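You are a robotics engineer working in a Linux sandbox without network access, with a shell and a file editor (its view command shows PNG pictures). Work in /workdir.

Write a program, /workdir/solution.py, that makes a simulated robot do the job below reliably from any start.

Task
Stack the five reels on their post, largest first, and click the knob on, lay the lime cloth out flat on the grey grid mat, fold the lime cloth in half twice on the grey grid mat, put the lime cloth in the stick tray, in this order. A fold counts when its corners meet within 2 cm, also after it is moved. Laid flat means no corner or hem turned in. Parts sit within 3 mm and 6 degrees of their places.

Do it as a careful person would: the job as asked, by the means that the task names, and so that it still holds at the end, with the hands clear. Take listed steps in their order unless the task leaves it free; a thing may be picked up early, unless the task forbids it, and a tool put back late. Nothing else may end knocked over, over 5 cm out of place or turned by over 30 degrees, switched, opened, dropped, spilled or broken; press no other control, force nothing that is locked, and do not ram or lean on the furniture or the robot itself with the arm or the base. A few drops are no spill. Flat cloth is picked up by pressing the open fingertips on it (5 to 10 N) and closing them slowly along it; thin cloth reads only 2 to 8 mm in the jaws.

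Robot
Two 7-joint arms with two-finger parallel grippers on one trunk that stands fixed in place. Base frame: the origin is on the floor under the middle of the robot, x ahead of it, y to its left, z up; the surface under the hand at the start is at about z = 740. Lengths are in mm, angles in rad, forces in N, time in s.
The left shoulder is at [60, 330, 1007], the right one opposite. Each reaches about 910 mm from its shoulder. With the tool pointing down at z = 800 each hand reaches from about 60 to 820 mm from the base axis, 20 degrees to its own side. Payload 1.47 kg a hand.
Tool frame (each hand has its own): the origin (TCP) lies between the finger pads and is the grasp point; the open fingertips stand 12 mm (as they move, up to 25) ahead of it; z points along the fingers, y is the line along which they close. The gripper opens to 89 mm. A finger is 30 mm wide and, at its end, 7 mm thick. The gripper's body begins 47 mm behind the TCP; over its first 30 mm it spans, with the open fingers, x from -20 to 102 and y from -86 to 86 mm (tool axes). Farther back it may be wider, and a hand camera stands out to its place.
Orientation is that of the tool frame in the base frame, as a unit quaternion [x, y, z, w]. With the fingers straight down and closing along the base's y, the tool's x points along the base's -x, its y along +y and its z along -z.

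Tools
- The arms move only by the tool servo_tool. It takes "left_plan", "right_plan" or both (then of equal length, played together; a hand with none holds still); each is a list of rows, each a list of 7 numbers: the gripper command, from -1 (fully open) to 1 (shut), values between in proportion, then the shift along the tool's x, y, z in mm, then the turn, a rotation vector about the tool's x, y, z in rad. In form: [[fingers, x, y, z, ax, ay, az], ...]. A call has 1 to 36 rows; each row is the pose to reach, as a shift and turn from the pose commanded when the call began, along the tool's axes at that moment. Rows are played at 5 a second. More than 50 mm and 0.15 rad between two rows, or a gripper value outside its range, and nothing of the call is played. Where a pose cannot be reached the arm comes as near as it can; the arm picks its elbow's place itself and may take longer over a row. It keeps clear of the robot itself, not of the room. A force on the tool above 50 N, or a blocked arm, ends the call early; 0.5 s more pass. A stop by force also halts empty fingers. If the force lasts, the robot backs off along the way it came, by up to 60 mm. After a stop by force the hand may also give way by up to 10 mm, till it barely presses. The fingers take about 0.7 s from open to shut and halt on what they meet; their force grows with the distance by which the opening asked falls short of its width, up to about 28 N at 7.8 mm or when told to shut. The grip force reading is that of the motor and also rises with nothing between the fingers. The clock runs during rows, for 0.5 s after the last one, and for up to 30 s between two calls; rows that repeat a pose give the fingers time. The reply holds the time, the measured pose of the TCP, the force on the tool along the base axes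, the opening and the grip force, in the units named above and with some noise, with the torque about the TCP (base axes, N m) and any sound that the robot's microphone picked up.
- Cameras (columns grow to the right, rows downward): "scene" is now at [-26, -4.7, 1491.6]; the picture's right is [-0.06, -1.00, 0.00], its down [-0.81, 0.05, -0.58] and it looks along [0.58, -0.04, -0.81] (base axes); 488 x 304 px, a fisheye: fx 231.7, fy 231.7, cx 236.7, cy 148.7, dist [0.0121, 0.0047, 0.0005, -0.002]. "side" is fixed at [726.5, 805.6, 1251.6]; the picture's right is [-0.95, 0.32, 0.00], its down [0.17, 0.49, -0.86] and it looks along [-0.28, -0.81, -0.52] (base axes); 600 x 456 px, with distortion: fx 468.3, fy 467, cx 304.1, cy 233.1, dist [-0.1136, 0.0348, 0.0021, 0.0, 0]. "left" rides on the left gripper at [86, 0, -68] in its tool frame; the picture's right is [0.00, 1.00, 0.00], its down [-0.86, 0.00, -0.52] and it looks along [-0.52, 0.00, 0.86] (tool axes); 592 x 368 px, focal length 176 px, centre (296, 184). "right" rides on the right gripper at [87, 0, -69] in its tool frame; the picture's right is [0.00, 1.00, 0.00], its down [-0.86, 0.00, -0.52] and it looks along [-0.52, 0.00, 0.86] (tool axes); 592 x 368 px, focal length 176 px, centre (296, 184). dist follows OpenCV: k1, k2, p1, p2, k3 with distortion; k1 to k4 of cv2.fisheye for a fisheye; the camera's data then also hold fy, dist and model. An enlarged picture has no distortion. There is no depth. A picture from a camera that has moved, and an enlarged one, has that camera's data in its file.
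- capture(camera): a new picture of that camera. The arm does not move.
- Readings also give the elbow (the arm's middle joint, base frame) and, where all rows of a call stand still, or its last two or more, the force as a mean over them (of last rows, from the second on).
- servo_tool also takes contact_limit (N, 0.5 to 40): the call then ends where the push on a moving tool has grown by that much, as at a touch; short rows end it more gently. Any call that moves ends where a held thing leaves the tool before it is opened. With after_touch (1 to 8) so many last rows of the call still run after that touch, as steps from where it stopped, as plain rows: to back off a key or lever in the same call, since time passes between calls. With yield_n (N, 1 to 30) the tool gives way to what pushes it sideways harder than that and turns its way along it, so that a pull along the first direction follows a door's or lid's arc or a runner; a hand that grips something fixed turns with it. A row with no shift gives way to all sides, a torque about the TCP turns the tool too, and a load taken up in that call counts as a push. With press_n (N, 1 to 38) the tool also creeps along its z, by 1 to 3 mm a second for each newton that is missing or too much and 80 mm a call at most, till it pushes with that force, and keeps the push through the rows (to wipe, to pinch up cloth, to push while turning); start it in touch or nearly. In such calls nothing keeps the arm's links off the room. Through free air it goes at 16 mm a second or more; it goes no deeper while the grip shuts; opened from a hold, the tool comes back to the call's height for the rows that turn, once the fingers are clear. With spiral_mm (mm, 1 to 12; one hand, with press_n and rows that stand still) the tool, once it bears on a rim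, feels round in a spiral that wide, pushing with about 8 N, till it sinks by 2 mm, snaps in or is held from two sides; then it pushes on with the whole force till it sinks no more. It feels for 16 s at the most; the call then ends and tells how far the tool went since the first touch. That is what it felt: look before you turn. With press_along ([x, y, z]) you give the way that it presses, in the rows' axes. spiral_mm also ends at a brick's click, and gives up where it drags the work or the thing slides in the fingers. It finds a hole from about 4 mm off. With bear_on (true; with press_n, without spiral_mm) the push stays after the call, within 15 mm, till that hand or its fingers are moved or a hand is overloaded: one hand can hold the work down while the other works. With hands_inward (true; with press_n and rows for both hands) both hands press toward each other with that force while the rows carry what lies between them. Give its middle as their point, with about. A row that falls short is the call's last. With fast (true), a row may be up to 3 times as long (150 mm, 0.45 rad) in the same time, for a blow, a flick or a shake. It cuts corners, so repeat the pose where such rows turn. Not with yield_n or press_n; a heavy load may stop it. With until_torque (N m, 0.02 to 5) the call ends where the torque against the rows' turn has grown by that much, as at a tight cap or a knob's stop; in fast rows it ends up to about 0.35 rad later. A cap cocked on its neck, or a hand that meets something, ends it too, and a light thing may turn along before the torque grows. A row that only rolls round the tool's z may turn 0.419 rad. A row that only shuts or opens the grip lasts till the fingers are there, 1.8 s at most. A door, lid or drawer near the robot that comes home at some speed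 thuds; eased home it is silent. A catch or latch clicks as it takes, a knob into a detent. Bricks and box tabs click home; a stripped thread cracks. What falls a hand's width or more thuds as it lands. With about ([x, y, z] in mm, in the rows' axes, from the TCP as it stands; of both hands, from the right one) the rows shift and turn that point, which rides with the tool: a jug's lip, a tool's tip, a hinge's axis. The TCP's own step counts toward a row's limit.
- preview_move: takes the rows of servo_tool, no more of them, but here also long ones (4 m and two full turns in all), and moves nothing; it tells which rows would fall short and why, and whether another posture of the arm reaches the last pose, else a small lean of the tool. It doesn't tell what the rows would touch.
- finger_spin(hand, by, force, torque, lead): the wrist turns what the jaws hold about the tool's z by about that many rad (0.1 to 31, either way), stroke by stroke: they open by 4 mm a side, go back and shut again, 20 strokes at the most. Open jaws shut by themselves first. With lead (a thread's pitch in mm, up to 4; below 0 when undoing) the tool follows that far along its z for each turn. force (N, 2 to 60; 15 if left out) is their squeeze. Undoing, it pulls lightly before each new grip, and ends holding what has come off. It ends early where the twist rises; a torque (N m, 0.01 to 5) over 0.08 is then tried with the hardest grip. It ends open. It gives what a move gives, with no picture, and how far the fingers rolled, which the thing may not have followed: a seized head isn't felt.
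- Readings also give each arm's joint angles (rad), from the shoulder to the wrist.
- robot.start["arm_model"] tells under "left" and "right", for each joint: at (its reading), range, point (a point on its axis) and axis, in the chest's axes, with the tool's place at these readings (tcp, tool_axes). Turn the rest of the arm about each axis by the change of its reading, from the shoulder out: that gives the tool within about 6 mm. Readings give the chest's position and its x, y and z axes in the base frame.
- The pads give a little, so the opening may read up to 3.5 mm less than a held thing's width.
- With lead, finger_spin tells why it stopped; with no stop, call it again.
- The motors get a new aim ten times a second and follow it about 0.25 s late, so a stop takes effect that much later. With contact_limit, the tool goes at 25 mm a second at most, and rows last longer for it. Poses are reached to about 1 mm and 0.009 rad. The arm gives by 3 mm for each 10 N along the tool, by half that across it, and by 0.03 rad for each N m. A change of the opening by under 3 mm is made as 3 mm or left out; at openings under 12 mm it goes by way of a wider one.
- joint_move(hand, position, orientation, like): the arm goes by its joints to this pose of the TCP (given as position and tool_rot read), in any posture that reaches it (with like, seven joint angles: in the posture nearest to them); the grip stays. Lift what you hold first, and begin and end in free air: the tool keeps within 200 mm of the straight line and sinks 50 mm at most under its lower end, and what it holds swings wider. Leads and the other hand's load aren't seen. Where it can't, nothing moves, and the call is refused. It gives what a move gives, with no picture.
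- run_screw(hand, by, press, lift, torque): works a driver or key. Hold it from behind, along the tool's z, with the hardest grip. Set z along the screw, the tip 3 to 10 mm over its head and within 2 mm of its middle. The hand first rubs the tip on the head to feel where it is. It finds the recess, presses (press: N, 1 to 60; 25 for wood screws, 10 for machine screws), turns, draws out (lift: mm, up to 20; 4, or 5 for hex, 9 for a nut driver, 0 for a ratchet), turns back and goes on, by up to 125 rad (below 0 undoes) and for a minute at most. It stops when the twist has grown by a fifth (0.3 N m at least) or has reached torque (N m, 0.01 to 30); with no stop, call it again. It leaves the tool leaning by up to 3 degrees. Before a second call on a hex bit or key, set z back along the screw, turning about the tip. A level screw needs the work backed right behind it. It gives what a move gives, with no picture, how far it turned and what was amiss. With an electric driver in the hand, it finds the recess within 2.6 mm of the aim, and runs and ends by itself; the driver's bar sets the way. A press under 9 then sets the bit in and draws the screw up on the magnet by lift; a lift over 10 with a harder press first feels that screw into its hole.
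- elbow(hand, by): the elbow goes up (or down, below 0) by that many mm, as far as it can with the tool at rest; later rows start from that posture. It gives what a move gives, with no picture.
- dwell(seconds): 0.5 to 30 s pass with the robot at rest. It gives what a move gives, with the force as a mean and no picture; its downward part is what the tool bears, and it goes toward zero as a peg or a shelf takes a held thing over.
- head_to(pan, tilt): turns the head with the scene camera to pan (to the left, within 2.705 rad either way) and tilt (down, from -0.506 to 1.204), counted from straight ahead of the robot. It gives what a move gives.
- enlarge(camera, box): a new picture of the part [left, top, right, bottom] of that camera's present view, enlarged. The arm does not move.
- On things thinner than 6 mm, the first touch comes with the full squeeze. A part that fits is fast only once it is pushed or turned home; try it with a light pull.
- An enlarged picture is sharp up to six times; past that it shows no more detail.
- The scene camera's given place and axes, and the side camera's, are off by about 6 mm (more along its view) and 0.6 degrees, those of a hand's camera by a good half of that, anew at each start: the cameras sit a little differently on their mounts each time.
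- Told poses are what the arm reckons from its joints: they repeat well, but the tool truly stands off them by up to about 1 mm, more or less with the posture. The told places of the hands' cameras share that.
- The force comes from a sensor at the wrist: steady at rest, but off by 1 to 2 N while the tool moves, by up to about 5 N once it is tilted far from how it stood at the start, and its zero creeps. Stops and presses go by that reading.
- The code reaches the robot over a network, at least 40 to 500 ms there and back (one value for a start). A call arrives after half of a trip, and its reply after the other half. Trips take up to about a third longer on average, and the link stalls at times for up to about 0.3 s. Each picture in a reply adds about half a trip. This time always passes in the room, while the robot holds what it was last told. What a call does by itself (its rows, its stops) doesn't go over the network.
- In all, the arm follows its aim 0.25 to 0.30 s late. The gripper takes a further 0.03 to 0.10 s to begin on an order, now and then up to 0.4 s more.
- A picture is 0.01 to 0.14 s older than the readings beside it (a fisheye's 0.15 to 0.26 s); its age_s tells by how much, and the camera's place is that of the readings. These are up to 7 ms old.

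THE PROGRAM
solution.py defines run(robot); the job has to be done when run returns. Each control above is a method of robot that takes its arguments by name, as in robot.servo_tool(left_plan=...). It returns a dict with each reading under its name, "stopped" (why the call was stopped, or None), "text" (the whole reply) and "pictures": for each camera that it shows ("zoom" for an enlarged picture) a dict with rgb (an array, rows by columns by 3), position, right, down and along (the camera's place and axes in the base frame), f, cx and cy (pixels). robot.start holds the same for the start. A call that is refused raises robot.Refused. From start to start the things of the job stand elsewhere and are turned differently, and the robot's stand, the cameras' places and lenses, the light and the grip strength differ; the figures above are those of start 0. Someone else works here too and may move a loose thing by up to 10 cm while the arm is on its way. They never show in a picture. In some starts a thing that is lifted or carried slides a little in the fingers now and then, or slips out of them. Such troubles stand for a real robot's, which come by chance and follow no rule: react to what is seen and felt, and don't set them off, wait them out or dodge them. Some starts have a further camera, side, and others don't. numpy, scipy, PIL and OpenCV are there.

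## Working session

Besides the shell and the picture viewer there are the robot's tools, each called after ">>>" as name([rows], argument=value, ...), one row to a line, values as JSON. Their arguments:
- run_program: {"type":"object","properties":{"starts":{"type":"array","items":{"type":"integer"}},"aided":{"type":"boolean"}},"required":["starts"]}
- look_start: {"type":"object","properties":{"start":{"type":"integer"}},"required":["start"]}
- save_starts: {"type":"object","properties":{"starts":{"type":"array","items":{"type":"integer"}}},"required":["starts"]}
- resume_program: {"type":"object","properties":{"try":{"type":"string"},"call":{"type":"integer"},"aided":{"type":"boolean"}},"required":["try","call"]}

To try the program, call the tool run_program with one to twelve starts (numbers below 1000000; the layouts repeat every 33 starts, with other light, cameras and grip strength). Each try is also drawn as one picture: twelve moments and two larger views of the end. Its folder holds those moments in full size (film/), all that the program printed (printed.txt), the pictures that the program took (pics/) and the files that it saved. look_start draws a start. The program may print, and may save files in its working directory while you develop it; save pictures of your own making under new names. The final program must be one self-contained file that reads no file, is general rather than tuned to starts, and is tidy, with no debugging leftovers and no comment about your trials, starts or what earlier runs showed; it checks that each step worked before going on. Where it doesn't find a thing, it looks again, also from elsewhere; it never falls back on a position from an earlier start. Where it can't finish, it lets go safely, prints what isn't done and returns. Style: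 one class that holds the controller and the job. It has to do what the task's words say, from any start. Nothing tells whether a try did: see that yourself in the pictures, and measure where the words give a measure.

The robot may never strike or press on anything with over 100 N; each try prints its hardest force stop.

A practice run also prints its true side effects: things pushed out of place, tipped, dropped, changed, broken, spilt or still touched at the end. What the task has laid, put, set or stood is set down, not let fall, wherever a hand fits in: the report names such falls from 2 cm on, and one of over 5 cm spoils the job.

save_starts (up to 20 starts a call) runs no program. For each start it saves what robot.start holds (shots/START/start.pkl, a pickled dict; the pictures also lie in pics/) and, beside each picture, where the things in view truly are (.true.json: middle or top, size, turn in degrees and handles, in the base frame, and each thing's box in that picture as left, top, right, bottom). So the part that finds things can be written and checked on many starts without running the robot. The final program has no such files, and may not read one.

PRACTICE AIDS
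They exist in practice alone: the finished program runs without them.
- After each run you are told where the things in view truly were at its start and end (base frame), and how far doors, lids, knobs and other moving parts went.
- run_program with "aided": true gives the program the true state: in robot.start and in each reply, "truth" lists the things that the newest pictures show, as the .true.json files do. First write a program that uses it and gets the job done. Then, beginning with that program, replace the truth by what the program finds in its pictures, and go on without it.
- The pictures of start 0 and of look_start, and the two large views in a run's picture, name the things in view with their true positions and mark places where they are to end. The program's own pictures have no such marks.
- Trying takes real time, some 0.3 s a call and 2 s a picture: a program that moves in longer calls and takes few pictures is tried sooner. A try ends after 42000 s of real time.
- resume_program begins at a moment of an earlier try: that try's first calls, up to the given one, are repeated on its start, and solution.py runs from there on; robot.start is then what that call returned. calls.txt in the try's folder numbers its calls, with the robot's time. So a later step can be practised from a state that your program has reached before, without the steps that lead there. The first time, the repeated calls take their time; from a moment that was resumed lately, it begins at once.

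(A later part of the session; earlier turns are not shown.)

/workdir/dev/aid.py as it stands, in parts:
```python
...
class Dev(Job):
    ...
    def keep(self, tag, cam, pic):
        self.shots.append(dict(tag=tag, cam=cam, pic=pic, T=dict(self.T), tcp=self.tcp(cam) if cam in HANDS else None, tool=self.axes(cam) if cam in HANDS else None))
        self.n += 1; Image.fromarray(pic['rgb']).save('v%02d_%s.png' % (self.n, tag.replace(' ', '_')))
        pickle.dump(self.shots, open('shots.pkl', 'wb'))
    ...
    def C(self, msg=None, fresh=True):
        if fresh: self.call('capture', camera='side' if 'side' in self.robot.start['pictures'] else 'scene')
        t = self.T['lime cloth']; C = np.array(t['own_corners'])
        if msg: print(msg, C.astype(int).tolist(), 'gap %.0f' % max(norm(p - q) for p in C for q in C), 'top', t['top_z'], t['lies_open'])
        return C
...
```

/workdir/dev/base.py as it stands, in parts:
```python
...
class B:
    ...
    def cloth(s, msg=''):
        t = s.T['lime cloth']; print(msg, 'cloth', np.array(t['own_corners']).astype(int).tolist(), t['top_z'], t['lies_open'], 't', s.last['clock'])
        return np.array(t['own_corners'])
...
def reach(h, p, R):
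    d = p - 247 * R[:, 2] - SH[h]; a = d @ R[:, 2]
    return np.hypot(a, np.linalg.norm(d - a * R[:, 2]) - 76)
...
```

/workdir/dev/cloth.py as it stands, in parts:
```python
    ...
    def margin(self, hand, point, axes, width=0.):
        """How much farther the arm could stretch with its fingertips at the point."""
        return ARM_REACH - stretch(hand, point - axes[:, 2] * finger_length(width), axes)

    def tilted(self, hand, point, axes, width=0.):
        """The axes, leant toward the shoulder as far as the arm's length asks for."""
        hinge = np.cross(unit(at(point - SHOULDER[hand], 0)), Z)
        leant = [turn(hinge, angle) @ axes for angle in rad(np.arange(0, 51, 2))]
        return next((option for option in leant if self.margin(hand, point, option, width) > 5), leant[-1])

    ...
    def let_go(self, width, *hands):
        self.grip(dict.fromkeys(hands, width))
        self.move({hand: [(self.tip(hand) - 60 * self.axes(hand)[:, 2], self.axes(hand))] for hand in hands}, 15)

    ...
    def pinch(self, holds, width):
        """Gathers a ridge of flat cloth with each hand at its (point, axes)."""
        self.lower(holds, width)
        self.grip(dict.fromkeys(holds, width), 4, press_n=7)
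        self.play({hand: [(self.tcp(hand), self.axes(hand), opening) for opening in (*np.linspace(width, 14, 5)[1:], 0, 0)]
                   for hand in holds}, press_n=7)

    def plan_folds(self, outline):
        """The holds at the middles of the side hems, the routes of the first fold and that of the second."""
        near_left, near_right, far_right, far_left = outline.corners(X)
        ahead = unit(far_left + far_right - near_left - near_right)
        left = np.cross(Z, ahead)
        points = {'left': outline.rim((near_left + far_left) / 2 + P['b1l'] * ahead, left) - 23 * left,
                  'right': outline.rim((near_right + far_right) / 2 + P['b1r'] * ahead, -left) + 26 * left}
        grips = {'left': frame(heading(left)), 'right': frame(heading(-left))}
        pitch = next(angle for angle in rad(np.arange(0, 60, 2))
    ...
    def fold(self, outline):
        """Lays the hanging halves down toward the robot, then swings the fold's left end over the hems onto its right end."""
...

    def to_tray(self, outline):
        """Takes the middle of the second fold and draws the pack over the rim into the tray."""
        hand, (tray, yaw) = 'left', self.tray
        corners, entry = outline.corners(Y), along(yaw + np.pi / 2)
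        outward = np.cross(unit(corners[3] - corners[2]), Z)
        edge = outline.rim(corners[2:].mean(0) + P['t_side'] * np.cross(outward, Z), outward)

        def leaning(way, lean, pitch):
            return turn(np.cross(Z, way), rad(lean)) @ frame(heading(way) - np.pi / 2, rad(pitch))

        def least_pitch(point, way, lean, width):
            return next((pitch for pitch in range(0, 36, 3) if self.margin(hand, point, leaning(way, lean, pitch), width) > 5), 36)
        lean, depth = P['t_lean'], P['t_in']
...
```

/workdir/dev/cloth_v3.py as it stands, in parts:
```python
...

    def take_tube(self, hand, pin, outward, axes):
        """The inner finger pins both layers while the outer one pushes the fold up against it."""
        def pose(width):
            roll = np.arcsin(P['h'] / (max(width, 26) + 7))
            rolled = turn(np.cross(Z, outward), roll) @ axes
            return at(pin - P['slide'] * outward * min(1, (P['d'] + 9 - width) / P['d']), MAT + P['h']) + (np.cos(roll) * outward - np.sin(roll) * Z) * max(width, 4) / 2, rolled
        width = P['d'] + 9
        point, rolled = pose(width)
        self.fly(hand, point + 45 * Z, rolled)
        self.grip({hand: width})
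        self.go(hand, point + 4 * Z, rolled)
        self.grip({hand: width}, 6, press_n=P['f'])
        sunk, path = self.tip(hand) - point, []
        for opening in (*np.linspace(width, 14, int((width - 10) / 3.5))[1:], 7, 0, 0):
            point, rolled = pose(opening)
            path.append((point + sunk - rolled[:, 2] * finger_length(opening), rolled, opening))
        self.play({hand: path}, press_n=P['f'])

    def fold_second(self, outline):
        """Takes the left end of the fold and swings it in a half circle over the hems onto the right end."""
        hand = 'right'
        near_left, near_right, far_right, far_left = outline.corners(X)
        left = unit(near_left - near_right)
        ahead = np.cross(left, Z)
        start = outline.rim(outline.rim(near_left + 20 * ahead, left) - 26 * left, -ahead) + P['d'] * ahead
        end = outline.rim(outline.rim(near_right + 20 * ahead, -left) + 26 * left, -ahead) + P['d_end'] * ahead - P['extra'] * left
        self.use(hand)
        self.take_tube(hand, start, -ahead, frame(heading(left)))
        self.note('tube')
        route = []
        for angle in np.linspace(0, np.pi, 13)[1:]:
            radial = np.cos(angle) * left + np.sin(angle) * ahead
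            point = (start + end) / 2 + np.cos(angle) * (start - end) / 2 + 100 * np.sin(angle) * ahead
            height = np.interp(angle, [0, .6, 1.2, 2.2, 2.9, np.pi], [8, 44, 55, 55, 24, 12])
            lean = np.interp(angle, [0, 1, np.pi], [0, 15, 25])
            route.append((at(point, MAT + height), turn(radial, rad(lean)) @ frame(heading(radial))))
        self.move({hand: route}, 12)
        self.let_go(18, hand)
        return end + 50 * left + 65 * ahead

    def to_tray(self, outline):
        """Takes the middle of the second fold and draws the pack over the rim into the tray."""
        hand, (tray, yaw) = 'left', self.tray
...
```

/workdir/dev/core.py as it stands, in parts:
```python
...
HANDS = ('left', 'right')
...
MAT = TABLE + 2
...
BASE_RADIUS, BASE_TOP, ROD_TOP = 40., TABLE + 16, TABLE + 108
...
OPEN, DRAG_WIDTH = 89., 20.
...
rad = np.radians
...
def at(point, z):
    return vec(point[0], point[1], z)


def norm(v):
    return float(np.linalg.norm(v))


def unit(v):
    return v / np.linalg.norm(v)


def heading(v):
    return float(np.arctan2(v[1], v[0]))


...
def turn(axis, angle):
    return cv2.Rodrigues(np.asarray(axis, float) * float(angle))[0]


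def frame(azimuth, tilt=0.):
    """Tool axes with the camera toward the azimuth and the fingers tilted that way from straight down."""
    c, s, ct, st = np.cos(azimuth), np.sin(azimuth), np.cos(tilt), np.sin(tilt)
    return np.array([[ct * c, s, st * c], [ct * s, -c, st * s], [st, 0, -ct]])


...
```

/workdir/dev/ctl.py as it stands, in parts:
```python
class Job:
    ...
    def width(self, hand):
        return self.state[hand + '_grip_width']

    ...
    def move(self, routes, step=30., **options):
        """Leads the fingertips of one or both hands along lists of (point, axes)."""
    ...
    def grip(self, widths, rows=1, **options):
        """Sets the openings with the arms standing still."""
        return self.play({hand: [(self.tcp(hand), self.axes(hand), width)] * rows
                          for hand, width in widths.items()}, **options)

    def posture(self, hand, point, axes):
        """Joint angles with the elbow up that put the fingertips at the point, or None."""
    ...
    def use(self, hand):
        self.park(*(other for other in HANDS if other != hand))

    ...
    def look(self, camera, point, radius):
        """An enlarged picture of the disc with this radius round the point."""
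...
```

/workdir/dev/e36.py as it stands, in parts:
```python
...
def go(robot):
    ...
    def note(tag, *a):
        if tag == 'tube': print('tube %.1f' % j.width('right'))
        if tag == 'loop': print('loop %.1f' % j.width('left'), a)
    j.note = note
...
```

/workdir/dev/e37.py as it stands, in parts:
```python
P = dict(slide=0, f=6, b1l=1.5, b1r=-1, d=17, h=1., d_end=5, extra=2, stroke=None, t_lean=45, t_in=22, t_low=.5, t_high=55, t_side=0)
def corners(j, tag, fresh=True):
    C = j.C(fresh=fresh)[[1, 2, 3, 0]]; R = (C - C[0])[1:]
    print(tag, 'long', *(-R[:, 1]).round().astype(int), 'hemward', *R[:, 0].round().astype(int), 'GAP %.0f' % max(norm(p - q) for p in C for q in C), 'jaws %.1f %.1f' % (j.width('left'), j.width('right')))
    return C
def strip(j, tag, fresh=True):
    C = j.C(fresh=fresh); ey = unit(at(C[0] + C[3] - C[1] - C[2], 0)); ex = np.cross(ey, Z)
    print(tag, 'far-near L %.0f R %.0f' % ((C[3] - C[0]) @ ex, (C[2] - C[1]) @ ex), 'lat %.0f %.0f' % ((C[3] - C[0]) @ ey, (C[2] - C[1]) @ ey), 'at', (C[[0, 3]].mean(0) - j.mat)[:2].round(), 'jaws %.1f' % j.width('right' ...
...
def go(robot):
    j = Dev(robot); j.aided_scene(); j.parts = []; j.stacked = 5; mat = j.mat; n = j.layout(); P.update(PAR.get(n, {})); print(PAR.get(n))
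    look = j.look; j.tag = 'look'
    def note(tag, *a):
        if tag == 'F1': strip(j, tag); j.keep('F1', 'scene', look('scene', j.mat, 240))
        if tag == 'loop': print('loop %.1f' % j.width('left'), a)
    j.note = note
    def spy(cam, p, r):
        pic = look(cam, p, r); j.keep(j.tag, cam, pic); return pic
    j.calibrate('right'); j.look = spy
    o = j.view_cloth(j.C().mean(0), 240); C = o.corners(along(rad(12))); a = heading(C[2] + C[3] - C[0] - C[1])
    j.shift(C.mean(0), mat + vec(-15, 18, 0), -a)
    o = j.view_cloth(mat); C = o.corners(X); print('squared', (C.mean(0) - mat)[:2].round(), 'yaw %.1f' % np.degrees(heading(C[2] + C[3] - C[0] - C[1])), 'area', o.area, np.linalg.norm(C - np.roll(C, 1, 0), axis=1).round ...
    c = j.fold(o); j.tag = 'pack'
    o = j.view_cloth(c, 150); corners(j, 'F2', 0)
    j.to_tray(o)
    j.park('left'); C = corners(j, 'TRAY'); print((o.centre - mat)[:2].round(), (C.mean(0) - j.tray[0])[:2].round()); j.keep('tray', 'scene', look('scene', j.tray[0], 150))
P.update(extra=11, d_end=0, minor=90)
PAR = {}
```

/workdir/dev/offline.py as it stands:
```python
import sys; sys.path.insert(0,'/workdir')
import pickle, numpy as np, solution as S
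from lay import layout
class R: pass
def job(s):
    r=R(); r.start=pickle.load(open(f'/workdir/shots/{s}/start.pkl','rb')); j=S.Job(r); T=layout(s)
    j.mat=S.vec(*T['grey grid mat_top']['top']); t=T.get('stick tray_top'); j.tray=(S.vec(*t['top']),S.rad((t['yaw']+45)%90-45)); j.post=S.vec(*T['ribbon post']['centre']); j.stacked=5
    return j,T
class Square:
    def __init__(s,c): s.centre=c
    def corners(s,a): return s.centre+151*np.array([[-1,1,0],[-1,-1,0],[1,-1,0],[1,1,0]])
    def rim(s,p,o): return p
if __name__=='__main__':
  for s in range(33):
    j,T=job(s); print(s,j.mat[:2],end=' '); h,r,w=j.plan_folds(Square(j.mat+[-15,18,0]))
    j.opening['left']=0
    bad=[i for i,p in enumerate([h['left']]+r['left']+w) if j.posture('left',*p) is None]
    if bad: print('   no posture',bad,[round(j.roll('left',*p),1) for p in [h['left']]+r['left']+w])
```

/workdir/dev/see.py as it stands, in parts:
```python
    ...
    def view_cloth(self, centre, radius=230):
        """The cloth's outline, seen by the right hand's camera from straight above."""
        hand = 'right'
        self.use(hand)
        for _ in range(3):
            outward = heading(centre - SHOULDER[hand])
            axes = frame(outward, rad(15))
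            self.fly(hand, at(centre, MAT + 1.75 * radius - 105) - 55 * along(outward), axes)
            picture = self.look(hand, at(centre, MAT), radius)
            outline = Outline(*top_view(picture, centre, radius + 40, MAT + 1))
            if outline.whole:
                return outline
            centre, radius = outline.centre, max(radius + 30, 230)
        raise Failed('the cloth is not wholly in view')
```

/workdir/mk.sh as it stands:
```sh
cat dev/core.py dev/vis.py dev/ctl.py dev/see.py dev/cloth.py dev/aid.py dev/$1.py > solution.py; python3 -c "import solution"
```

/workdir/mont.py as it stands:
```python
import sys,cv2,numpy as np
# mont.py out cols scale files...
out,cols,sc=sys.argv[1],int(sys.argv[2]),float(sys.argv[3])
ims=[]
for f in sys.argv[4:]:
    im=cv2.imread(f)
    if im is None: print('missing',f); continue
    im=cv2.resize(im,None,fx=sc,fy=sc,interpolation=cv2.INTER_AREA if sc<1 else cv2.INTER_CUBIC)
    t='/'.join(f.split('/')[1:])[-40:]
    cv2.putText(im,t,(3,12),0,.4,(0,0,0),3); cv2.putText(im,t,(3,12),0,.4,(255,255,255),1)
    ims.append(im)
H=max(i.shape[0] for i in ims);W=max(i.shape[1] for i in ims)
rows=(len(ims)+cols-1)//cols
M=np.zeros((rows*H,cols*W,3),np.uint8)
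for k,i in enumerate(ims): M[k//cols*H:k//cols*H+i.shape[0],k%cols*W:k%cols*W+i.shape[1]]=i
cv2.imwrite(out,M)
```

View /workdir/pics/m.png

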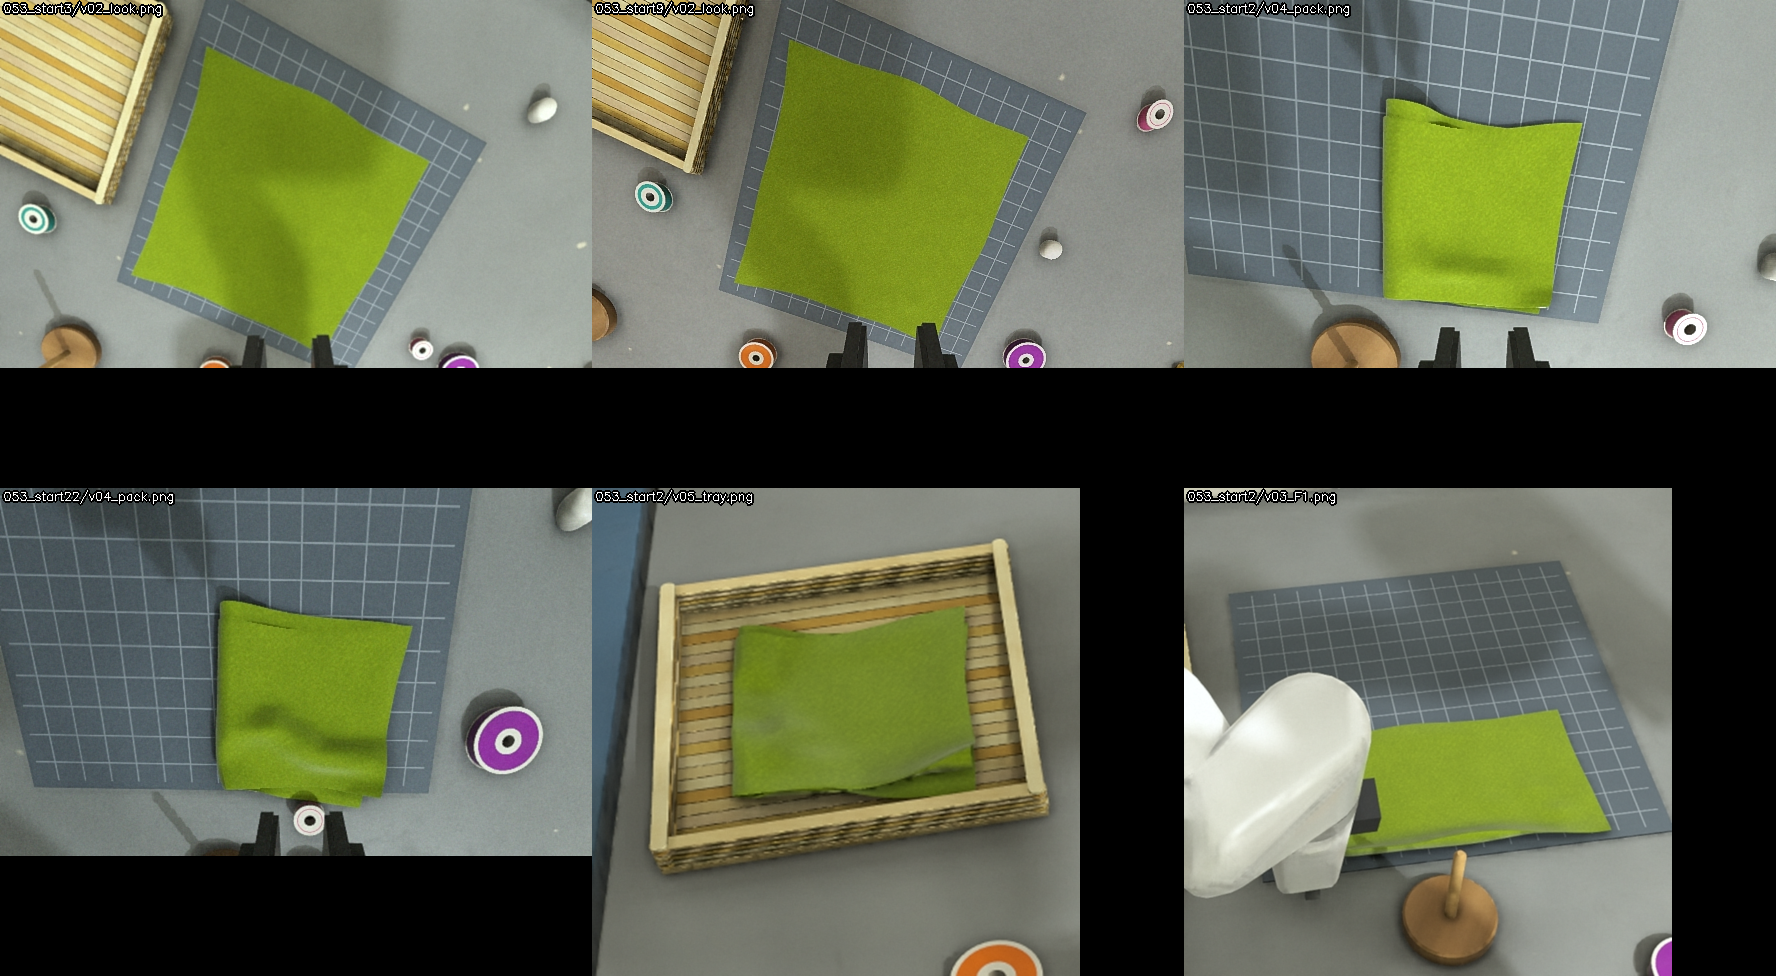

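```bash
cd /workdir && cp dev/cloth.py dev/cloth_v4.py && python - <<'E'
s=open('dev/cloth.py').read(); v3=open('dev/cloth_v3.py').read()
tube=v3[v3.index("    def take_tube("):v3.index("    def fold_second(")]
a=s.index("    def plan_folds("); b=s.index("    def to_tray(self")
new='''    def pitched(self, hand, poses, way, width):
        """The least turn of the fingers toward the way that brings all poses within reach."""
        turns = [turn(np.cross(way, Z), angle) for angle in rad(np.arange(0, 51, 2))]
        return next((pitch for pitch in turns
                     if all(self.margin(hand, point, pitch @ axes, width) > 5 for point, axes in poses)), turns[-1])

    def plan_first(self, outline):
        near_left, near_right, far_right, far_left = outline.corners(X)
        ahead = unit(far_left + far_right - near_left - near_right)
        left = np.cross(Z, ahead)
        points = {'left': outline.rim((near_left + far_left) / 2 + P['b1l'] * ahead, left) - 23 * left,
                  'right': outline.rim((near_right + far_right) / 2 + P['b1r'] * ahead, -left) + 26 * left}
        steps = [(185, 158, .7), (170, 144, 1), (120, 118, 1), (84, 84, 1), (30, 28, 1), (0, 8, 1)]
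        options = []
        for back, lean in product(range(-40, 41, 10), rad(P['leans'])):
            end = self.mat - outline.centre - back * ahead + 18 * left
            routes, upright = {}, frame(heading(-left))
            for hand, point in points.items():
                stops = [(at(point, MAT + height), 0) for height in (0, 60, 126, 161)]
                stops += [(at(point + end - run * ahead, MAT + height), share * lean) for run, height, share in steps]
                for pitch in rad(np.arange(0, 45, 2)):
                    routes[hand] = [(place, turn(left, angle) @ frame(heading(-left), pitch)) for place, angle in stops]
                    if min(self.margin(hand, *pose, 40) for pose in routes[hand]) > 5:
                        break
            curtain = np.linspace(routes['left'][4][0] + 25 * left, routes['right'][4][0] - 25 * left, 30)
            room = min(self.room(routes, 18), np.linalg.norm((curtain - self.post)[:, :2], axis=1).min() - BASE_RADIUS)
            pitch = np.arccos(-routes['left'][0][1][2, 2])
            options.append((10 * min(room, 4) - 100 * pitch + 80 * lean + .1 * back, routes, (back, np.degrees(lean), np.degrees(pitch), room)))
        _, routes, info = max(options, key=lambda option: option[0])
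        print('plan', np.round(info))
        return routes

    def fold_first(self, outline):
        """Pinches the middles of the side hems, lifts till both halves hang, and lays them down away from the robot."""
        routes = self.plan_first(outline)
        self.pinch({hand: route[0] for hand, route in routes.items()}, 40)
        self.move({hand: route[1:] for hand, route in routes.items()}, 12)
        self.let_go(18, *HANDS)
        return at(routes['left'][-1][0] + routes['right'][-1][0], 2 * MAT) / 2 - 65 * X

'''+tube+'''    def fold_second(self, outline):
        """Takes the left end of the fold and swings it in a half circle over the hems onto the right end."""
        hand = 'right'
        near_left, near_right, far_right, far_left = outline.corners(X)
        left = unit(far_left - far_right)
        ahead = np.cross(left, Z)
        start = outline.rim(outline.rim(far_left - 20 * ahead, left) - 26 * left, ahead) - P['d'] * ahead
        end = outline.rim(outline.rim(far_right - 20 * ahead, -left) + 26 * left, ahead) - P['d_end'] * ahead - P['extra'] * left
        upright = frame(heading(-left))
        self.use(hand)
        self.take_tube(hand, start, ahead, self.pitched(hand, [(start + 15 * ahead, upright)], left, 26) @ upright)
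        self.note('tube')
        route = []
        for angle in np.linspace(0, np.pi, 13)[1:]:
            radial = np.cos(angle) * left - np.sin(angle) * ahead
            point = (start + end) / 2 + np.cos(angle) * (start - end) / 2 - P['minor'] * np.sin(angle) * ahead
            point[2] = MAT + np.interp(angle, [0, .6, 1.2, 2.2, 2.9, np.pi], [8, 44, 55, 55, 24, 12])
            lean = np.interp(angle, [0, 1, np.pi], [0, 15, 25])
            route.append((point, self.tilted(hand, point, turn(radial, -rad(lean)) @ frame(heading(-radial)))))
        self.move({hand: route}, 12)
        self.let_go(18, hand)
        return end + 50 * left - 65 * ahead

'''
s=s[:a]+new+s[b:]
s=s.replace("next((pitch for pitch in range(0, 36, 3) if self.margin(hand, point, leaning(way, lean, pitch), width) > 5), 36)","next((pitch for pitch in range(0, 36, 3) if self.margin(hand, point, leaning(way, lean, pitch), width) > 10), 36)")
open('dev/cloth.py','w').write(s)
v=open('dev/see.py').read().replace("        hand = 'right'\n        self.use(hand)\n        for _ in range(3):","        hand = 'right'\n        self.use(hand)\n        self.grip({hand: OPEN})\n        for _ in range(3):"); open('dev/see.py','w').write(v)
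e=open('dev/e37.py').read()
e=e.replace("C = j.C(fresh=fresh)[[1, 2, 3, 0]]","C = j.C(fresh=fresh)[[2, 1, 0, 3]]").replace("*R[:, 0].round()","*(-R[:, 0]).round()")
e=e.replace("        if tag == 'F1': strip(j, tag); j.keep('F1', 'scene', look('scene', j.mat, 240))\n","        if tag == 'tube': print('tube %.1f' % j.width('right'))\n")
e=e.replace("    c = j.fold(o); j.tag = 'pack'\n","    c = j.fold_first(o); j.tag = 'strip'\n    o = j.view_cloth(c, 190); strip(j, 'F1', 0); c = j.fold_second(o); j.tag = 'pack'\n")
e=e.replace("P.update(extra=11, d_end=0, minor=90)\nPAR = {}","P.update(extra=4, d=17, d_end=12, minor=90, leans=[10, 17, 25])\nPAR = {9: dict(d=22, d_end=15), 6: dict(leans=[10])}")
open('dev/e38.py','w').write(e)
o=open('dev/offline.py').read(); o=o[:o.index("if __name__")]+'''if __name__=='__main__':
  for s in range(33):
    j,T=job(s); print(s,end=' '); r=j.plan_first(Square(j.mat+[-15,18,0]))
    j.opening=dict(left=0,right=0)
    bad=[(h,i) for h in r for i,p in enumerate(r[h]) if j.posture(h,*p) is None]
    if bad: print('   no posture',bad)
'''; open('dev/offline.py','w').write(o)
E
sh mk.sh e38; python dev/offline.py | paste - - - 
```

```text
0 plan [40. 25.  0. 14.]	1 plan [40. 17.  0.  8.]	2 plan [20. 10.  4.  5.]
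3 plan [40. 25.  0. 14.]	4 plan [30. 17.  4.  9.]	5 plan [40. 25.  0. 14.]
6 plan [ 0. 17.  0. 12.]	7 plan [20. 25.  6.  5.]	8 plan [40. 25.  0. 14.]
9 plan [40. 10.  0. 15.]	10 plan [40. 25.  0. 14.]	11 plan [ 0. 17.  0. 10.]
12 plan [40. 25.  0. 14.]	13 plan [40. 10.  6.  7.]	14 plan [20. 10.  0.  5.]
15 plan [40. 10.  0.  8.]	16 plan [40. 10.  0. 15.]	17 plan [40. 10. 16.  8.]
18 plan [10. 10. 40.  4.]	19 plan [20. 10.  4.  5.]	20 plan [-30.  10.   4.   6.]
21 plan [40. 25.  0. 14.]	22 plan [40. 10. 26.  8.]	23 plan [40. 17.  0.  8.]
24 plan [40. 25.  0. 14.]	25 plan [30. 10.  0.  7.]	26 plan [ 0. 10. 12.  8.]
27 plan [ 20.  10.   4. -12.]	28 plan [20. 10. 14.  5.]	29 plan [10. 10.  8.  7.]
30 plan [40. 17.  0.  8.]	31 plan [40. 10. 16.  8.]	32 plan [40. 10. 10.  9.]
```

>>> run_program(starts=[3,9,6,22,18,2], aided=true)

```text
start 3: the program ran to its end; ended at 167 s after 88 calls; force stops 0; side effects: none; picture: runs/054_start3/film.png
truly, at the start (base frame, mm): ribbon post middle [318.0, 161.0, 794.0], turned -91.0 degrees; purple satin reel middle [535.0, -385.0, 748.0], turned 10.0 degrees; orange satin reel middle [374.0, -50.0, 748.0], turned -8.0 degrees; red satin reel middle [377.0, -178.0, 748.0], turned 31.0 degrees; teal satin reel middle [489.0, 247.0, 748.0], turned -4.0 degrees; pink satin reel middle [544.0, -313.0, 748.0], turned 133.0 degrees; post knob middle [877.0, -278.0, 750.0], turned -115.0 degrees; lime cloth middle [628.0, -20.0, 742.0], its own corners [[460.0, 125.0, 743.0], [483.0, -177.0, 743.0], [786.0, -159.0, 743.0], [763.0, 142.0, 745.0]], 100% lying open; grey grid mat top [635.0, -55.0, 742.0], turned 90.0 degrees; stick tray top [666.0, 278.0, 744.0], turned -92.0 degrees; stick tray middle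 [666.0, 278.0, 752.0], turned -92.0 degrees
truly, at the end (base frame, mm): ribbon post middle [318.0, 161.0, 794.0], turned -91.0 degrees; purple satin reel middle [535.0, -385.0, 748.0], turned 10.0 degrees; orange satin reel middle [374.0, -50.0, 748.0], turned -8.0 degrees; red satin reel middle [377.0, -178.0, 748.0], turned 31.0 degrees; teal satin reel middle [489.0, 247.0, 748.0], turned -4.0 degrees; pink satin reel middle [544.0, -313.0, 748.0], turned 133.0 degrees; post knob middle [877.0, -278.0, 750.0], turned -115.0 degrees; lime cloth middle [675.0, 270.0, 748.0], its own corners [[600.0, 181.0, 745.0], [606.0, 215.0, 745.0], [613.0, 203.0, 745.0], [583.0, 212.0, 746.0]], 30% lying open; grey grid mat top [635.0, -55.0, 742.0], turned 90.0 degrees; stick tray top [666.0, 278.0, 744.0], turned -92.0 degrees; brown shipping carton right bottom flap middle [412.0, 785.0, 745.0], turned to -0.0 degrees (shut 90.0, open 0.0); red tape gun middle [466.0, 594.0, 769.0], turned 10.0 degrees; brown shipping carton back bottom flap middle [408.0, 820.0, 752.0], turned to 0.0 degrees (shut 90.0, open 0.0)
truly, parts that move: brown shipping carton right bottom flap turns from 90 (shut) to 0 (open) degrees: -0 at the start, -0 to -0 on the way, -0 at the end; brown shipping carton back bottom flap turns from 90 (shut) to 0 (open) degrees: 0 at the start, 0 to 0 on the way, 0 at the end; brown shipping carton right top flap turns from 90 (shut) to 0 (open) degrees: -0 at the start, -0 to -0 on the way, -0 at the end
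None
squared [-14.  19.] yaw -0.0 area 89416.0 [303. 302. 304. 302.]
plan [40. 25.  0. 19.]
F1 far-near L 5 R 4 lat -6 -3 at [-178.  173.] jaws 88.8
tube 1.6
F2 long -9 29 -2 hemward 10 6 30 GAP 39 jaws 18.0 88.4
loop 2.8 (0,)
TRAY long -12 22 -9 hemward 7 13 30 GAP 35 jaws 21.6 88.4
[-97. -82.] [-66. -75.]

start 9: the program ran to its end; ended at 180 s after 90 calls; force stops 0; side effects: none; picture: runs/054_start9/film.png
truly, at the start (base frame, mm): ribbon post middle [397.0, 255.0, 794.0], turned -34.0 degrees; purple satin reel middle [553.0, -371.0, 748.0], turned 69.0 degrees; orange satin reel middle [419.0, 4.0, 748.0], turned 179.0 degrees; red satin reel middle [310.0, -262.0, 748.0], turned -68.0 degrees; teal satin reel middle [595.0, 181.0, 748.0], turned -41.0 degrees; pink satin reel middle [894.0, -367.0, 748.0], turned 137.0 degrees; post knob middle [711.0, -328.0, 750.0], turned -4.0 degrees; lime cloth middle [724.0, -100.0, 742.0], its own corners [[547.0, 34.0, 743.0], [590.0, -266.0, 743.0], [891.0, -228.0, 741.0], [848.0, 71.0, 745.0]], 100% lying open; grey grid mat top [685.0, -105.0, 742.0], turned 90.0 degrees; stick tray top [765.0, 238.0, 744.0], turned -95.0 degrees; stick tray middle [765.0, 238.0, 752.0], turned -95.0 degrees; yellow painting t-shirt middle [640.0, -719.0, 765.0], its own corners (two of the hem, then the upper outer ends) [[630.0, -742.0, 741.0], [624.0, -719.0, 793.0], [590.0, -803.0, 741.0], [600.0, -623.0, 741.0]], the middle of its top edge [767.0, -780.0, 747.0], 21% lying open; red tape gun middle [516.0, 544.0, 769.0], turned 10.0 degrees; shipping label middle [752.0, 525.0, 815.0], turned -90.0 degrees
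truly, at the end (base frame, mm): ribbon post middle [397.0, 255.0, 794.0], turned -34.0 degrees; purple satin reel middle [553.0, -371.0, 748.0], turned 69.0 degrees; orange satin reel middle [419.0, 4.0, 748.0], turned 179.0 degrees; red satin reel middle [310.0, -262.0, 748.0], turned -68.0 degrees; teal satin reel middle [595.0, 181.0, 748.0], turned -41.0 degrees; pink satin reel middle [894.0, -367.0, 748.0], turned 137.0 degrees; post knob middle [711.0, -328.0, 750.0], turned -4.0 degrees; lime cloth middle [570.0, -86.0, 743.0], its own corners [[478.0, 62.0, 743.0], [512.0, -237.0, 743.0], [516.0, -241.0, 743.0], [484.0, 57.0, 741.0]], 53% lying open; grey grid mat top [685.0, -105.0, 742.0], turned 90.0 degrees; stick tray top [765.0, 238.0, 744.0], turned -95.0 degrees; brown shipping carton right bottom flap middle [462.0, 735.0, 745.0], turned to -0.0 degrees (shut 90.0, open 0.0); brown shipping carton back bottom flap middle [458.0, 770.0, 752.0], turned to 0.0 degrees (shut 90.0, open 0.0)
truly, parts that move: brown shipping carton right bottom flap turns from 90 (shut) to 0 (open) degrees: -0 at the start, -0 to -0 on the way, -0 at the end; brown shipping carton back bottom flap turns from 90 (shut) to 0 (open) degrees: 0 at the start, 0 to 0 on the way, 0 at the end; brown shipping carton right top flap turns from 90 (shut) to 0 (open) degrees: -0 at the start, -0 to -0 on the way, -0 at the end
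{'d': 22, 'd_end': 15}
squared [-15.  17.] yaw -0.3 area 89470.0 [303. 302. 301. 304.]
plan [40. 10.  0. 15.]
F1 far-near L 6 R 3 lat -5 -3 at [-179.  172.] jaws 88.9
tube 6.6
  stop: servo_tool stopped in row 4 (right hand): the held thing left the tool; the commanded pose 
F2 long -4 -302 -297 hemward 4 37 31 GAP 304 jaws 17.8 88.9
loop 0.0 (0,)
  SHORT servo_tool left hand out of reach, approached as far as the arm can: row 21 (row 21: the arm is stretched; shor
TRAY long -4 -303 -298 hemward 4 38 32 GAP 305 jaws 22.0 88.9
[-115.   17.] [-268. -328.]

start 6: the program ran to its end; ended at 191 s after 90 calls; force stops 0; side effects: none; picture: runs/054_start6/film.png
truly, at the start (base frame, mm): ribbon post middle [398.0, -103.0, 794.0], turned -30.0 degrees; purple satin reel middle [788.0, -332.0, 748.0], turned 85.0 degrees; orange satin reel middle [409.0, 265.0, 748.0], turned -1.0 degrees; red satin reel middle [673.0, -346.0, 748.0], turned 72.0 degrees; teal satin reel middle [427.0, 341.0, 748.0], turned -60.0 degrees; pink satin reel middle [486.0, -306.0, 748.0], turned -3.0 degrees; post knob middle [426.0, -321.0, 750.0], turned 101.0 degrees; lime cloth middle [629.0, -31.0, 742.0], its own corners [[418.0, 36.0, 741.0], [558.0, -232.0, 743.0], [830.0, -97.0, 743.0], [689.0, 170.0, 742.0]], 100% lying open; grey grid mat top [635.0, -55.0, 742.0], turned 90.0 degrees; stick tray top [697.0, 289.0, 744.0], turned -91.0 degrees; yellow painting t-shirt middle [590.0, -669.0, 765.0], its own corners (two of the hem, then the upper outer ends) [[580.0, -692.0, 741.0], [574.0, -669.0, 793.0], [540.0, -753.0, 741.0], [550.0, -573.0, 741.0]], the middle of its top edge [717.0, -730.0, 747.0], 21% lying open; stick tray middle [697.0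, 289.0, 752.0], turned -91.0 degrees
truly, at the end (base frame, mm): ribbon post middle [398.0, -103.0, 794.0], turned -30.0 degrees; purple satin reel middle [788.0, -332.0, 748.0], turned 85.0 degrees; orange satin reel middle [409.0, 265.0, 748.0], turned -1.0 degrees; red satin reel middle [673.0, -346.0, 748.0], turned 72.0 degrees; teal satin reel middle [427.0, 341.0, 748.0], turned -60.0 degrees; pink satin reel middle [486.0, -306.0, 748.0], turned -3.0 degrees; post knob middle [426.0, -321.0, 750.0], turned 101.0 degrees; lime cloth middle [568.0, -37.0, 743.0], its own corners [[481.0, 113.0, 744.0], [508.0, -189.0, 743.0], [510.0, -192.0, 743.0], [488.0, 108.0, 743.0]], 53% lying open; grey grid mat top [635.0, -55.0, 742.0], turned 90.0 degrees; stick tray top [697.0, 289.0, 744.0], turned -91.0 degrees; brown shipping carton right bottom flap middle [412.0, 785.0, 745.0], turned to -0.0 degrees (shut 90.0, open 0.0); red tape gun middle [466.0, 594.0, 769.0], turned 10.0 degrees; brown shipping carton back bottom flap middle [408.0, 820.0, 752.0], turned to 0.0 degrees (shut 90.0, open 0.0)
truly, parts that move: brown shipping carton right bottom flap turns from 90 (shut) to 0 (open) degrees: -0 at the start, -0 to -0 on the way, -0 at the end; brown shipping carton back bottom flap turns from 90 (shut) to 0 (open) degrees: 0 at the start, 0 to 0 on the way, 0 at the end; brown shipping carton right top flap turns from 90 (shut) to 0 (open) degrees: -0 at the start, -0 to -0 on the way, -0 at the end
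{'leans': [10]}
squared [-14.  19.] yaw 0.5 area 89349.0 [304. 301. 301. 303.]
plan [ 0. 10.  0.  9.]
F1 far-near L 6 R 5 lat -7 -2 at [-141.  170.] jaws 88.7
tube 0.0
  SHORT servo_tool right hand out of reach, approached as far as the arm can: row 4 (row 4: the arm is stretched; short
F2 long -3 -305 -301 hemward 2 30 22 GAP 306 jaws 18.1 88.3
loop 0.0 (0,)
TRAY long -3 -305 -300 hemward 2 29 22 GAP 306 jaws 22.0 88.3
[-67.  18.] [-200. -329.]

start 22: the program ran to its end; ended at 176 s after 88 calls; force stops 0; side effects: none; picture: runs/054_start22/film.png
truly, at the start (base frame, mm): ribbon post middle [395.0, -245.0, 794.0], turned 93.0 degrees; purple satin reel middle [550.0, -499.0, 748.0], turned -56.0 degrees; orange satin reel middle [385.0, -111.0, 748.0], turned -160.0 degrees; red satin reel middle [405.0, -333.0, 748.0], turned -122.0 degrees; teal satin reel middle [381.0, 47.0, 748.0], turned -11.0 degrees; pink satin reel middle [481.0, -330.0, 748.0], turned -99.0 degrees; post knob middle [720.0, -520.0, 750.0], turned 20.0 degrees; lime cloth middle [691.0, -236.0, 742.0], its own corners [[540.0, -74.0, 743.0], [530.0, -376.0, 743.0], [833.0, -392.0, 743.0], [843.0, -90.0, 745.0]], 100% lying open; grey grid mat top [685.0, -255.0, 742.0], turned 90.0 degrees; stick tray top [773.0, 78.0, 744.0], turned -95.0 degrees; stick tray middle [773.0, 78.0, 752.0], turned -95.0 degrees
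truly, at the end (base frame, mm): ribbon post middle [395.0, -245.0, 794.0], turned 93.0 degrees; purple satin reel middle [550.0, -499.0, 748.0], turned -56.0 degrees; orange satin reel middle [385.0, -111.0, 748.0], turned -160.0 degrees; red satin reel middle [405.0, -333.0, 748.0], turned -122.0 degrees; teal satin reel middle [381.0, 47.0, 748.0], turned -11.0 degrees; pink satin reel middle [476.0, -355.0, 748.0], turned -136.0 degrees; post knob middle [720.0, -520.0, 750.0], turned 20.0 degrees; lime cloth middle [782.0, 72.0, 747.0], its own corners [[708.0, -7.0, 745.0], [720.0, -8.0, 746.0], [723.0, -9.0, 745.0], [706.0, 14.0, 748.0]], 28% lying open; grey grid mat top [685.0, -255.0, 742.0], turned 90.0 degrees; stick tray top [773.0, 78.0, 744.0], turned -95.0 degrees; brown shipping carton back bottom flap middle [458.0, 620.0, 752.0], turned to 0.0 degrees (shut 90.0, open 0.0); brown shipping carton right bottom flap middle [462.0, 585.0, 745.0], turned to -0.0 degrees (shut 90.0, open 0.0); brown shipping carton front bottom flap middle [458.0, 790.0, 742.0], turned to 0.0 degrees (shut 90.0, open 0.0)
truly, parts that move: brown shipping carton back bottom flap turns from 90 (shut) to 0 (open) degrees: 0 at the start, 0 to 0 on the way, 0 at the end; brown shipping carton right bottom flap turns from 90 (shut) to 0 (open) degrees: -0 at the start, -0 to -0 on the way, -0 at the end; brown shipping carton front bottom flap turns from 90 (shut) to 0 (open) degrees: 0 at the start, 0 to 0 on the way, 0 at the end; brown shipping carton left bottom flap turns from 90 (shut) to 0 (open) degrees: 0 at the start, 0 to 0 on the way, 0 at the end; brown shipping carton right top flap turns from 90 (shut) to 0 (open) degrees: -0 at the start, -0 to -0 on the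 way, -0 at the end
None
squared [-16.  19.] yaw 0.1 area 89214.0 [304. 302. 303. 303.]
plan [40. 10. 24.  6.]
F1 far-near L 6 R 4 lat -7 -0 at [-179.  168.] jaws 88.8
tube 2.7
F2 long 1 -1 -10 hemward 3 21 18 GAP 21 jaws 18.0 88.5
loop 2.4 (0,)
TRAY long -1 -2 -23 hemward 3 15 17 GAP 29 jaws 22.5 88.5
[-110.  -68.] [-59. -80.]

start 18: the program ran to its end; ended at 176 s after 88 calls; force stops 0; side effects: none; picture: runs/054_start18/film.png
truly, at the start (base frame, mm): ribbon post middle [446.0, -254.0, 794.0], turned -83.0 degrees; purple satin reel middle [573.0, -582.0, 748.0], turned -124.0 degrees; orange satin reel middle [359.0, -8.0, 748.0], turned 4.0 degrees; red satin reel middle [705.0, -574.0, 748.0], turned -8.0 degrees; teal satin reel middle [565.0, 114.0, 748.0], turned 121.0 degrees; pink satin reel middle [472.0, -477.0, 748.0], turned -93.0 degrees; post knob middle [585.0, -464.0, 750.0], turned -1.0 degrees; lime cloth middle [689.0, -234.0, 742.0], its own corners [[512.0, -100.0, 743.0], [555.0, -399.0, 743.0], [856.0, -362.0, 743.0], [813.0, -63.0, 745.0]], 100% lying open; grey grid mat top [685.0, -255.0, 742.0], turned 90.0 degrees; stick tray top [735.0, 70.0, 744.0], turned -90.0 degrees; stick tray middle [735.0, 70.0, 752.0], turned -90.0 degrees
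truly, at the end (base frame, mm): ribbon post middle [446.0, -254.0, 794.0], turned -83.0 degrees; purple satin reel middle [573.0, -582.0, 748.0], turned -124.0 degrees; orange satin reel middle [359.0, -8.0, 748.0], turned 4.0 degrees; red satin reel middle [705.0, -574.0, 748.0], turned -8.0 degrees; teal satin reel middle [565.0, 114.0, 748.0], turned 121.0 degrees; pink satin reel middle [472.0, -477.0, 748.0], turned -93.0 degrees; post knob middle [585.0, -464.0, 750.0], turned -1.0 degrees; lime cloth middle [747.0, 65.0, 749.0], its own corners [[704.0, -16.0, 746.0], [681.0, -6.0, 745.0], [684.0, -22.0, 745.0], [673.0, -1.0, 752.0]], 28% lying open; grey grid mat top [685.0, -255.0, 742.0], turned 90.0 degrees; stick tray top [735.0, 70.0, 744.0], turned -90.0 degrees; brown shipping carton back bottom flap middle [458.0, 620.0, 752.0], turned to 0.0 degrees (shut 90.0, open 0.0); brown shipping carton right bottom flap middle [462.0, 585.0, 745.0], turned to -0.0 degrees (shut 90.0, open 0.0); brown shipping carton front bottom flap middle [458.0, 790.0, 742.0], turned to 0.0 degrees (shut 90.0, open 0.0)
truly, parts that move: brown shipping carton back bottom flap turns from 90 (shut) to 0 (open) degrees: 0 at the start, 0 to 0 on the way, 0 at the end; brown shipping carton right bottom flap turns from 90 (shut) to 0 (open) degrees: -0 at the start, -0 to -0 on the way, -0 at the end; brown shipping carton front bottom flap turns from 90 (shut) to 0 (open) degrees: 0 at the start, 0 to 0 on the way, 0 at the end; brown shipping carton left bottom flap turns from 90 (shut) to 0 (open) degrees: 0 at the start, 0 to 0 on the way, 0 at the end; brown shipping carton right top flap turns from 90 (shut) to 0 (open) degrees: -0 at the start, -0 to -0 on the way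, -0 at the end
None
squared [-15.  17.] yaw 0.1 area 89779.0 [305. 303. 302. 303.]
plan [ 0. 10. 42.  8.]
F1 far-near L -30 R 8 lat -21 -20 at [-108.  190.] jaws 88.9
tube 1.6
F2 long -15 0 -2 hemward 1 -13 -2 GAP 21 jaws 17.6 88.5
loop 2.7 (0,)
TRAY long -16 -6 -21 hemward 3 -20 11 GAP 35 jaws 21.8 88.5
[-59. -52.] [-50. -81.]

start 2: the program ran to its end; ended at 180 s after 88 calls; force stops 0; side effects: none; picture: runs/054_start2/film.png
truly, at the start (base frame, mm): ribbon post middle [384.0, -170.0, 794.0], turned -32.0 degrees; purple satin reel middle [307.0, -349.0, 748.0], turned 108.0 degrees; orange satin reel middle [490.0, 60.0, 748.0], turned -114.0 degrees; red satin reel middle [589.0, -554.0, 748.0], turned -48.0 degrees; teal satin reel middle [443.0, 199.0, 748.0], turned 90.0 degrees; pink satin reel middle [457.0, -470.0, 748.0], turned -68.0 degrees; post knob middle [522.0, -535.0, 750.0], turned -54.0 degrees; lime cloth middle [649.0, -202.0, 742.0], its own corners [[432.0, -159.0, 743.0], [601.0, -410.0, 741.0], [856.0, -245.0, 741.0], [687.0, 5.0, 744.0]], 100% lying open; grey grid mat top [635.0, -205.0, 742.0], turned 90.0 degrees; stick tray top [724.0, 145.0, 744.0], turned -87.0 degrees; stick tray middle [724.0, 145.0, 752.0], turned -87.0 degrees; red tape gun middle [466.0, 444.0, 769.0], turned 10.0 degrees; shipping label middle [702.0, 425.0, 815.0], turned -90.0 degrees
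truly, at the end (base frame, mm): ribbon post middle [384.0, -170.0, 794.0], turned -32.0 degrees; purple satin reel middle [307.0, -349.0, 748.0], turned 108.0 degrees; orange satin reel middle [490.0, 60.0, 748.0], turned -114.0 degrees; red satin reel middle [589.0, -554.0, 748.0], turned -48.0 degrees; teal satin reel middle [443.0, 199.0, 748.0], turned 90.0 degrees; pink satin reel middle [457.0, -470.0, 748.0], turned -68.0 degrees; post knob middle [522.0, -535.0, 750.0], turned -54.0 degrees; lime cloth middle [726.0, 140.0, 747.0], its own corners [[647.0, 56.0, 745.0], [672.0, 56.0, 745.0], [676.0, 55.0, 745.0], [650.0, 76.0, 748.0]], 29% lying open; grey grid mat top [635.0, -205.0, 742.0], turned 90.0 degrees; stick tray top [724.0, 145.0, 744.0], turned -87.0 degrees; brown shipping carton back bottom flap middle [408.0, 670.0, 752.0], turned to 0.0 degrees (shut 90.0, open 0.0); brown shipping carton right bottom flap middle [412.0, 635.0, 745.0], turned to -0.0 degrees (shut 90.0, open 0.0); brown shipping carton back wall middle [502.0, 670.0, 752.0], turned to 178.0 degrees (shut 90.0, open 0.0)
truly, parts that move: brown shipping carton back bottom flap turns from 90 (shut) to 0 (open) degrees: 0 at the start, 0 to 0 on the way, 0 at the end; brown shipping carton right bottom flap turns from 90 (shut) to 0 (open) degrees: -0 at the start, -0 to -0 on the way, -0 at the end; brown shipping carton back wall turns from 90 (shut) to 0 (open) degrees: 178 at the start, 178 to 178 on the way, 178 at the end; brown shipping carton front bottom flap turns from 90 (shut) to 0 (open) degrees: 0 at the start, 0 to 0 on the way, 0 at the end; brown shipping carton left bottom flap turns from 90 (shut) to 0 (open) degrees: 0 at the start, 0 to 0 on the way, 0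 at the end; brown shipping carton right top flap turns from 90 (shut) to 0 (open) degrees: -0 at the start, -0 to -0 on the way, -0 at the end; brown shipping carton back top flap turns from 90 (shut) to 0 (open) degrees: 0 at the start, 0 to 0 on the way, 0 at the end
None
squared [-14.  19.] yaw 1.3 area 88897.0 [303. 300. 303. 303.]
plan [10. 10.  4.  6.]
F1 far-near L 8 R 5 lat -5 -2 at [-151.  168.] jaws 88.8
tube 2.9
F2 long 0 2 -7 hemward 4 31 28 GAP 31 jaws 17.9 88.3
loop 1.9 (0,)
TRAY long -1 -1 -21 hemward 4 29 26 GAP 34 jaws 22.1 88.3
[-66. -72.] [-63. -84.]
```

```bash
cd /workdir; python mont.py pics/m.png 3 1 runs/054_start3/v03*.png runs/054_start6/v03*.png runs/054_start2/v03*.png runs/054_start3/v04*.png runs/054_start22/v04*.png runs/054_start2/v04*.png
```

```text
(no output)
```

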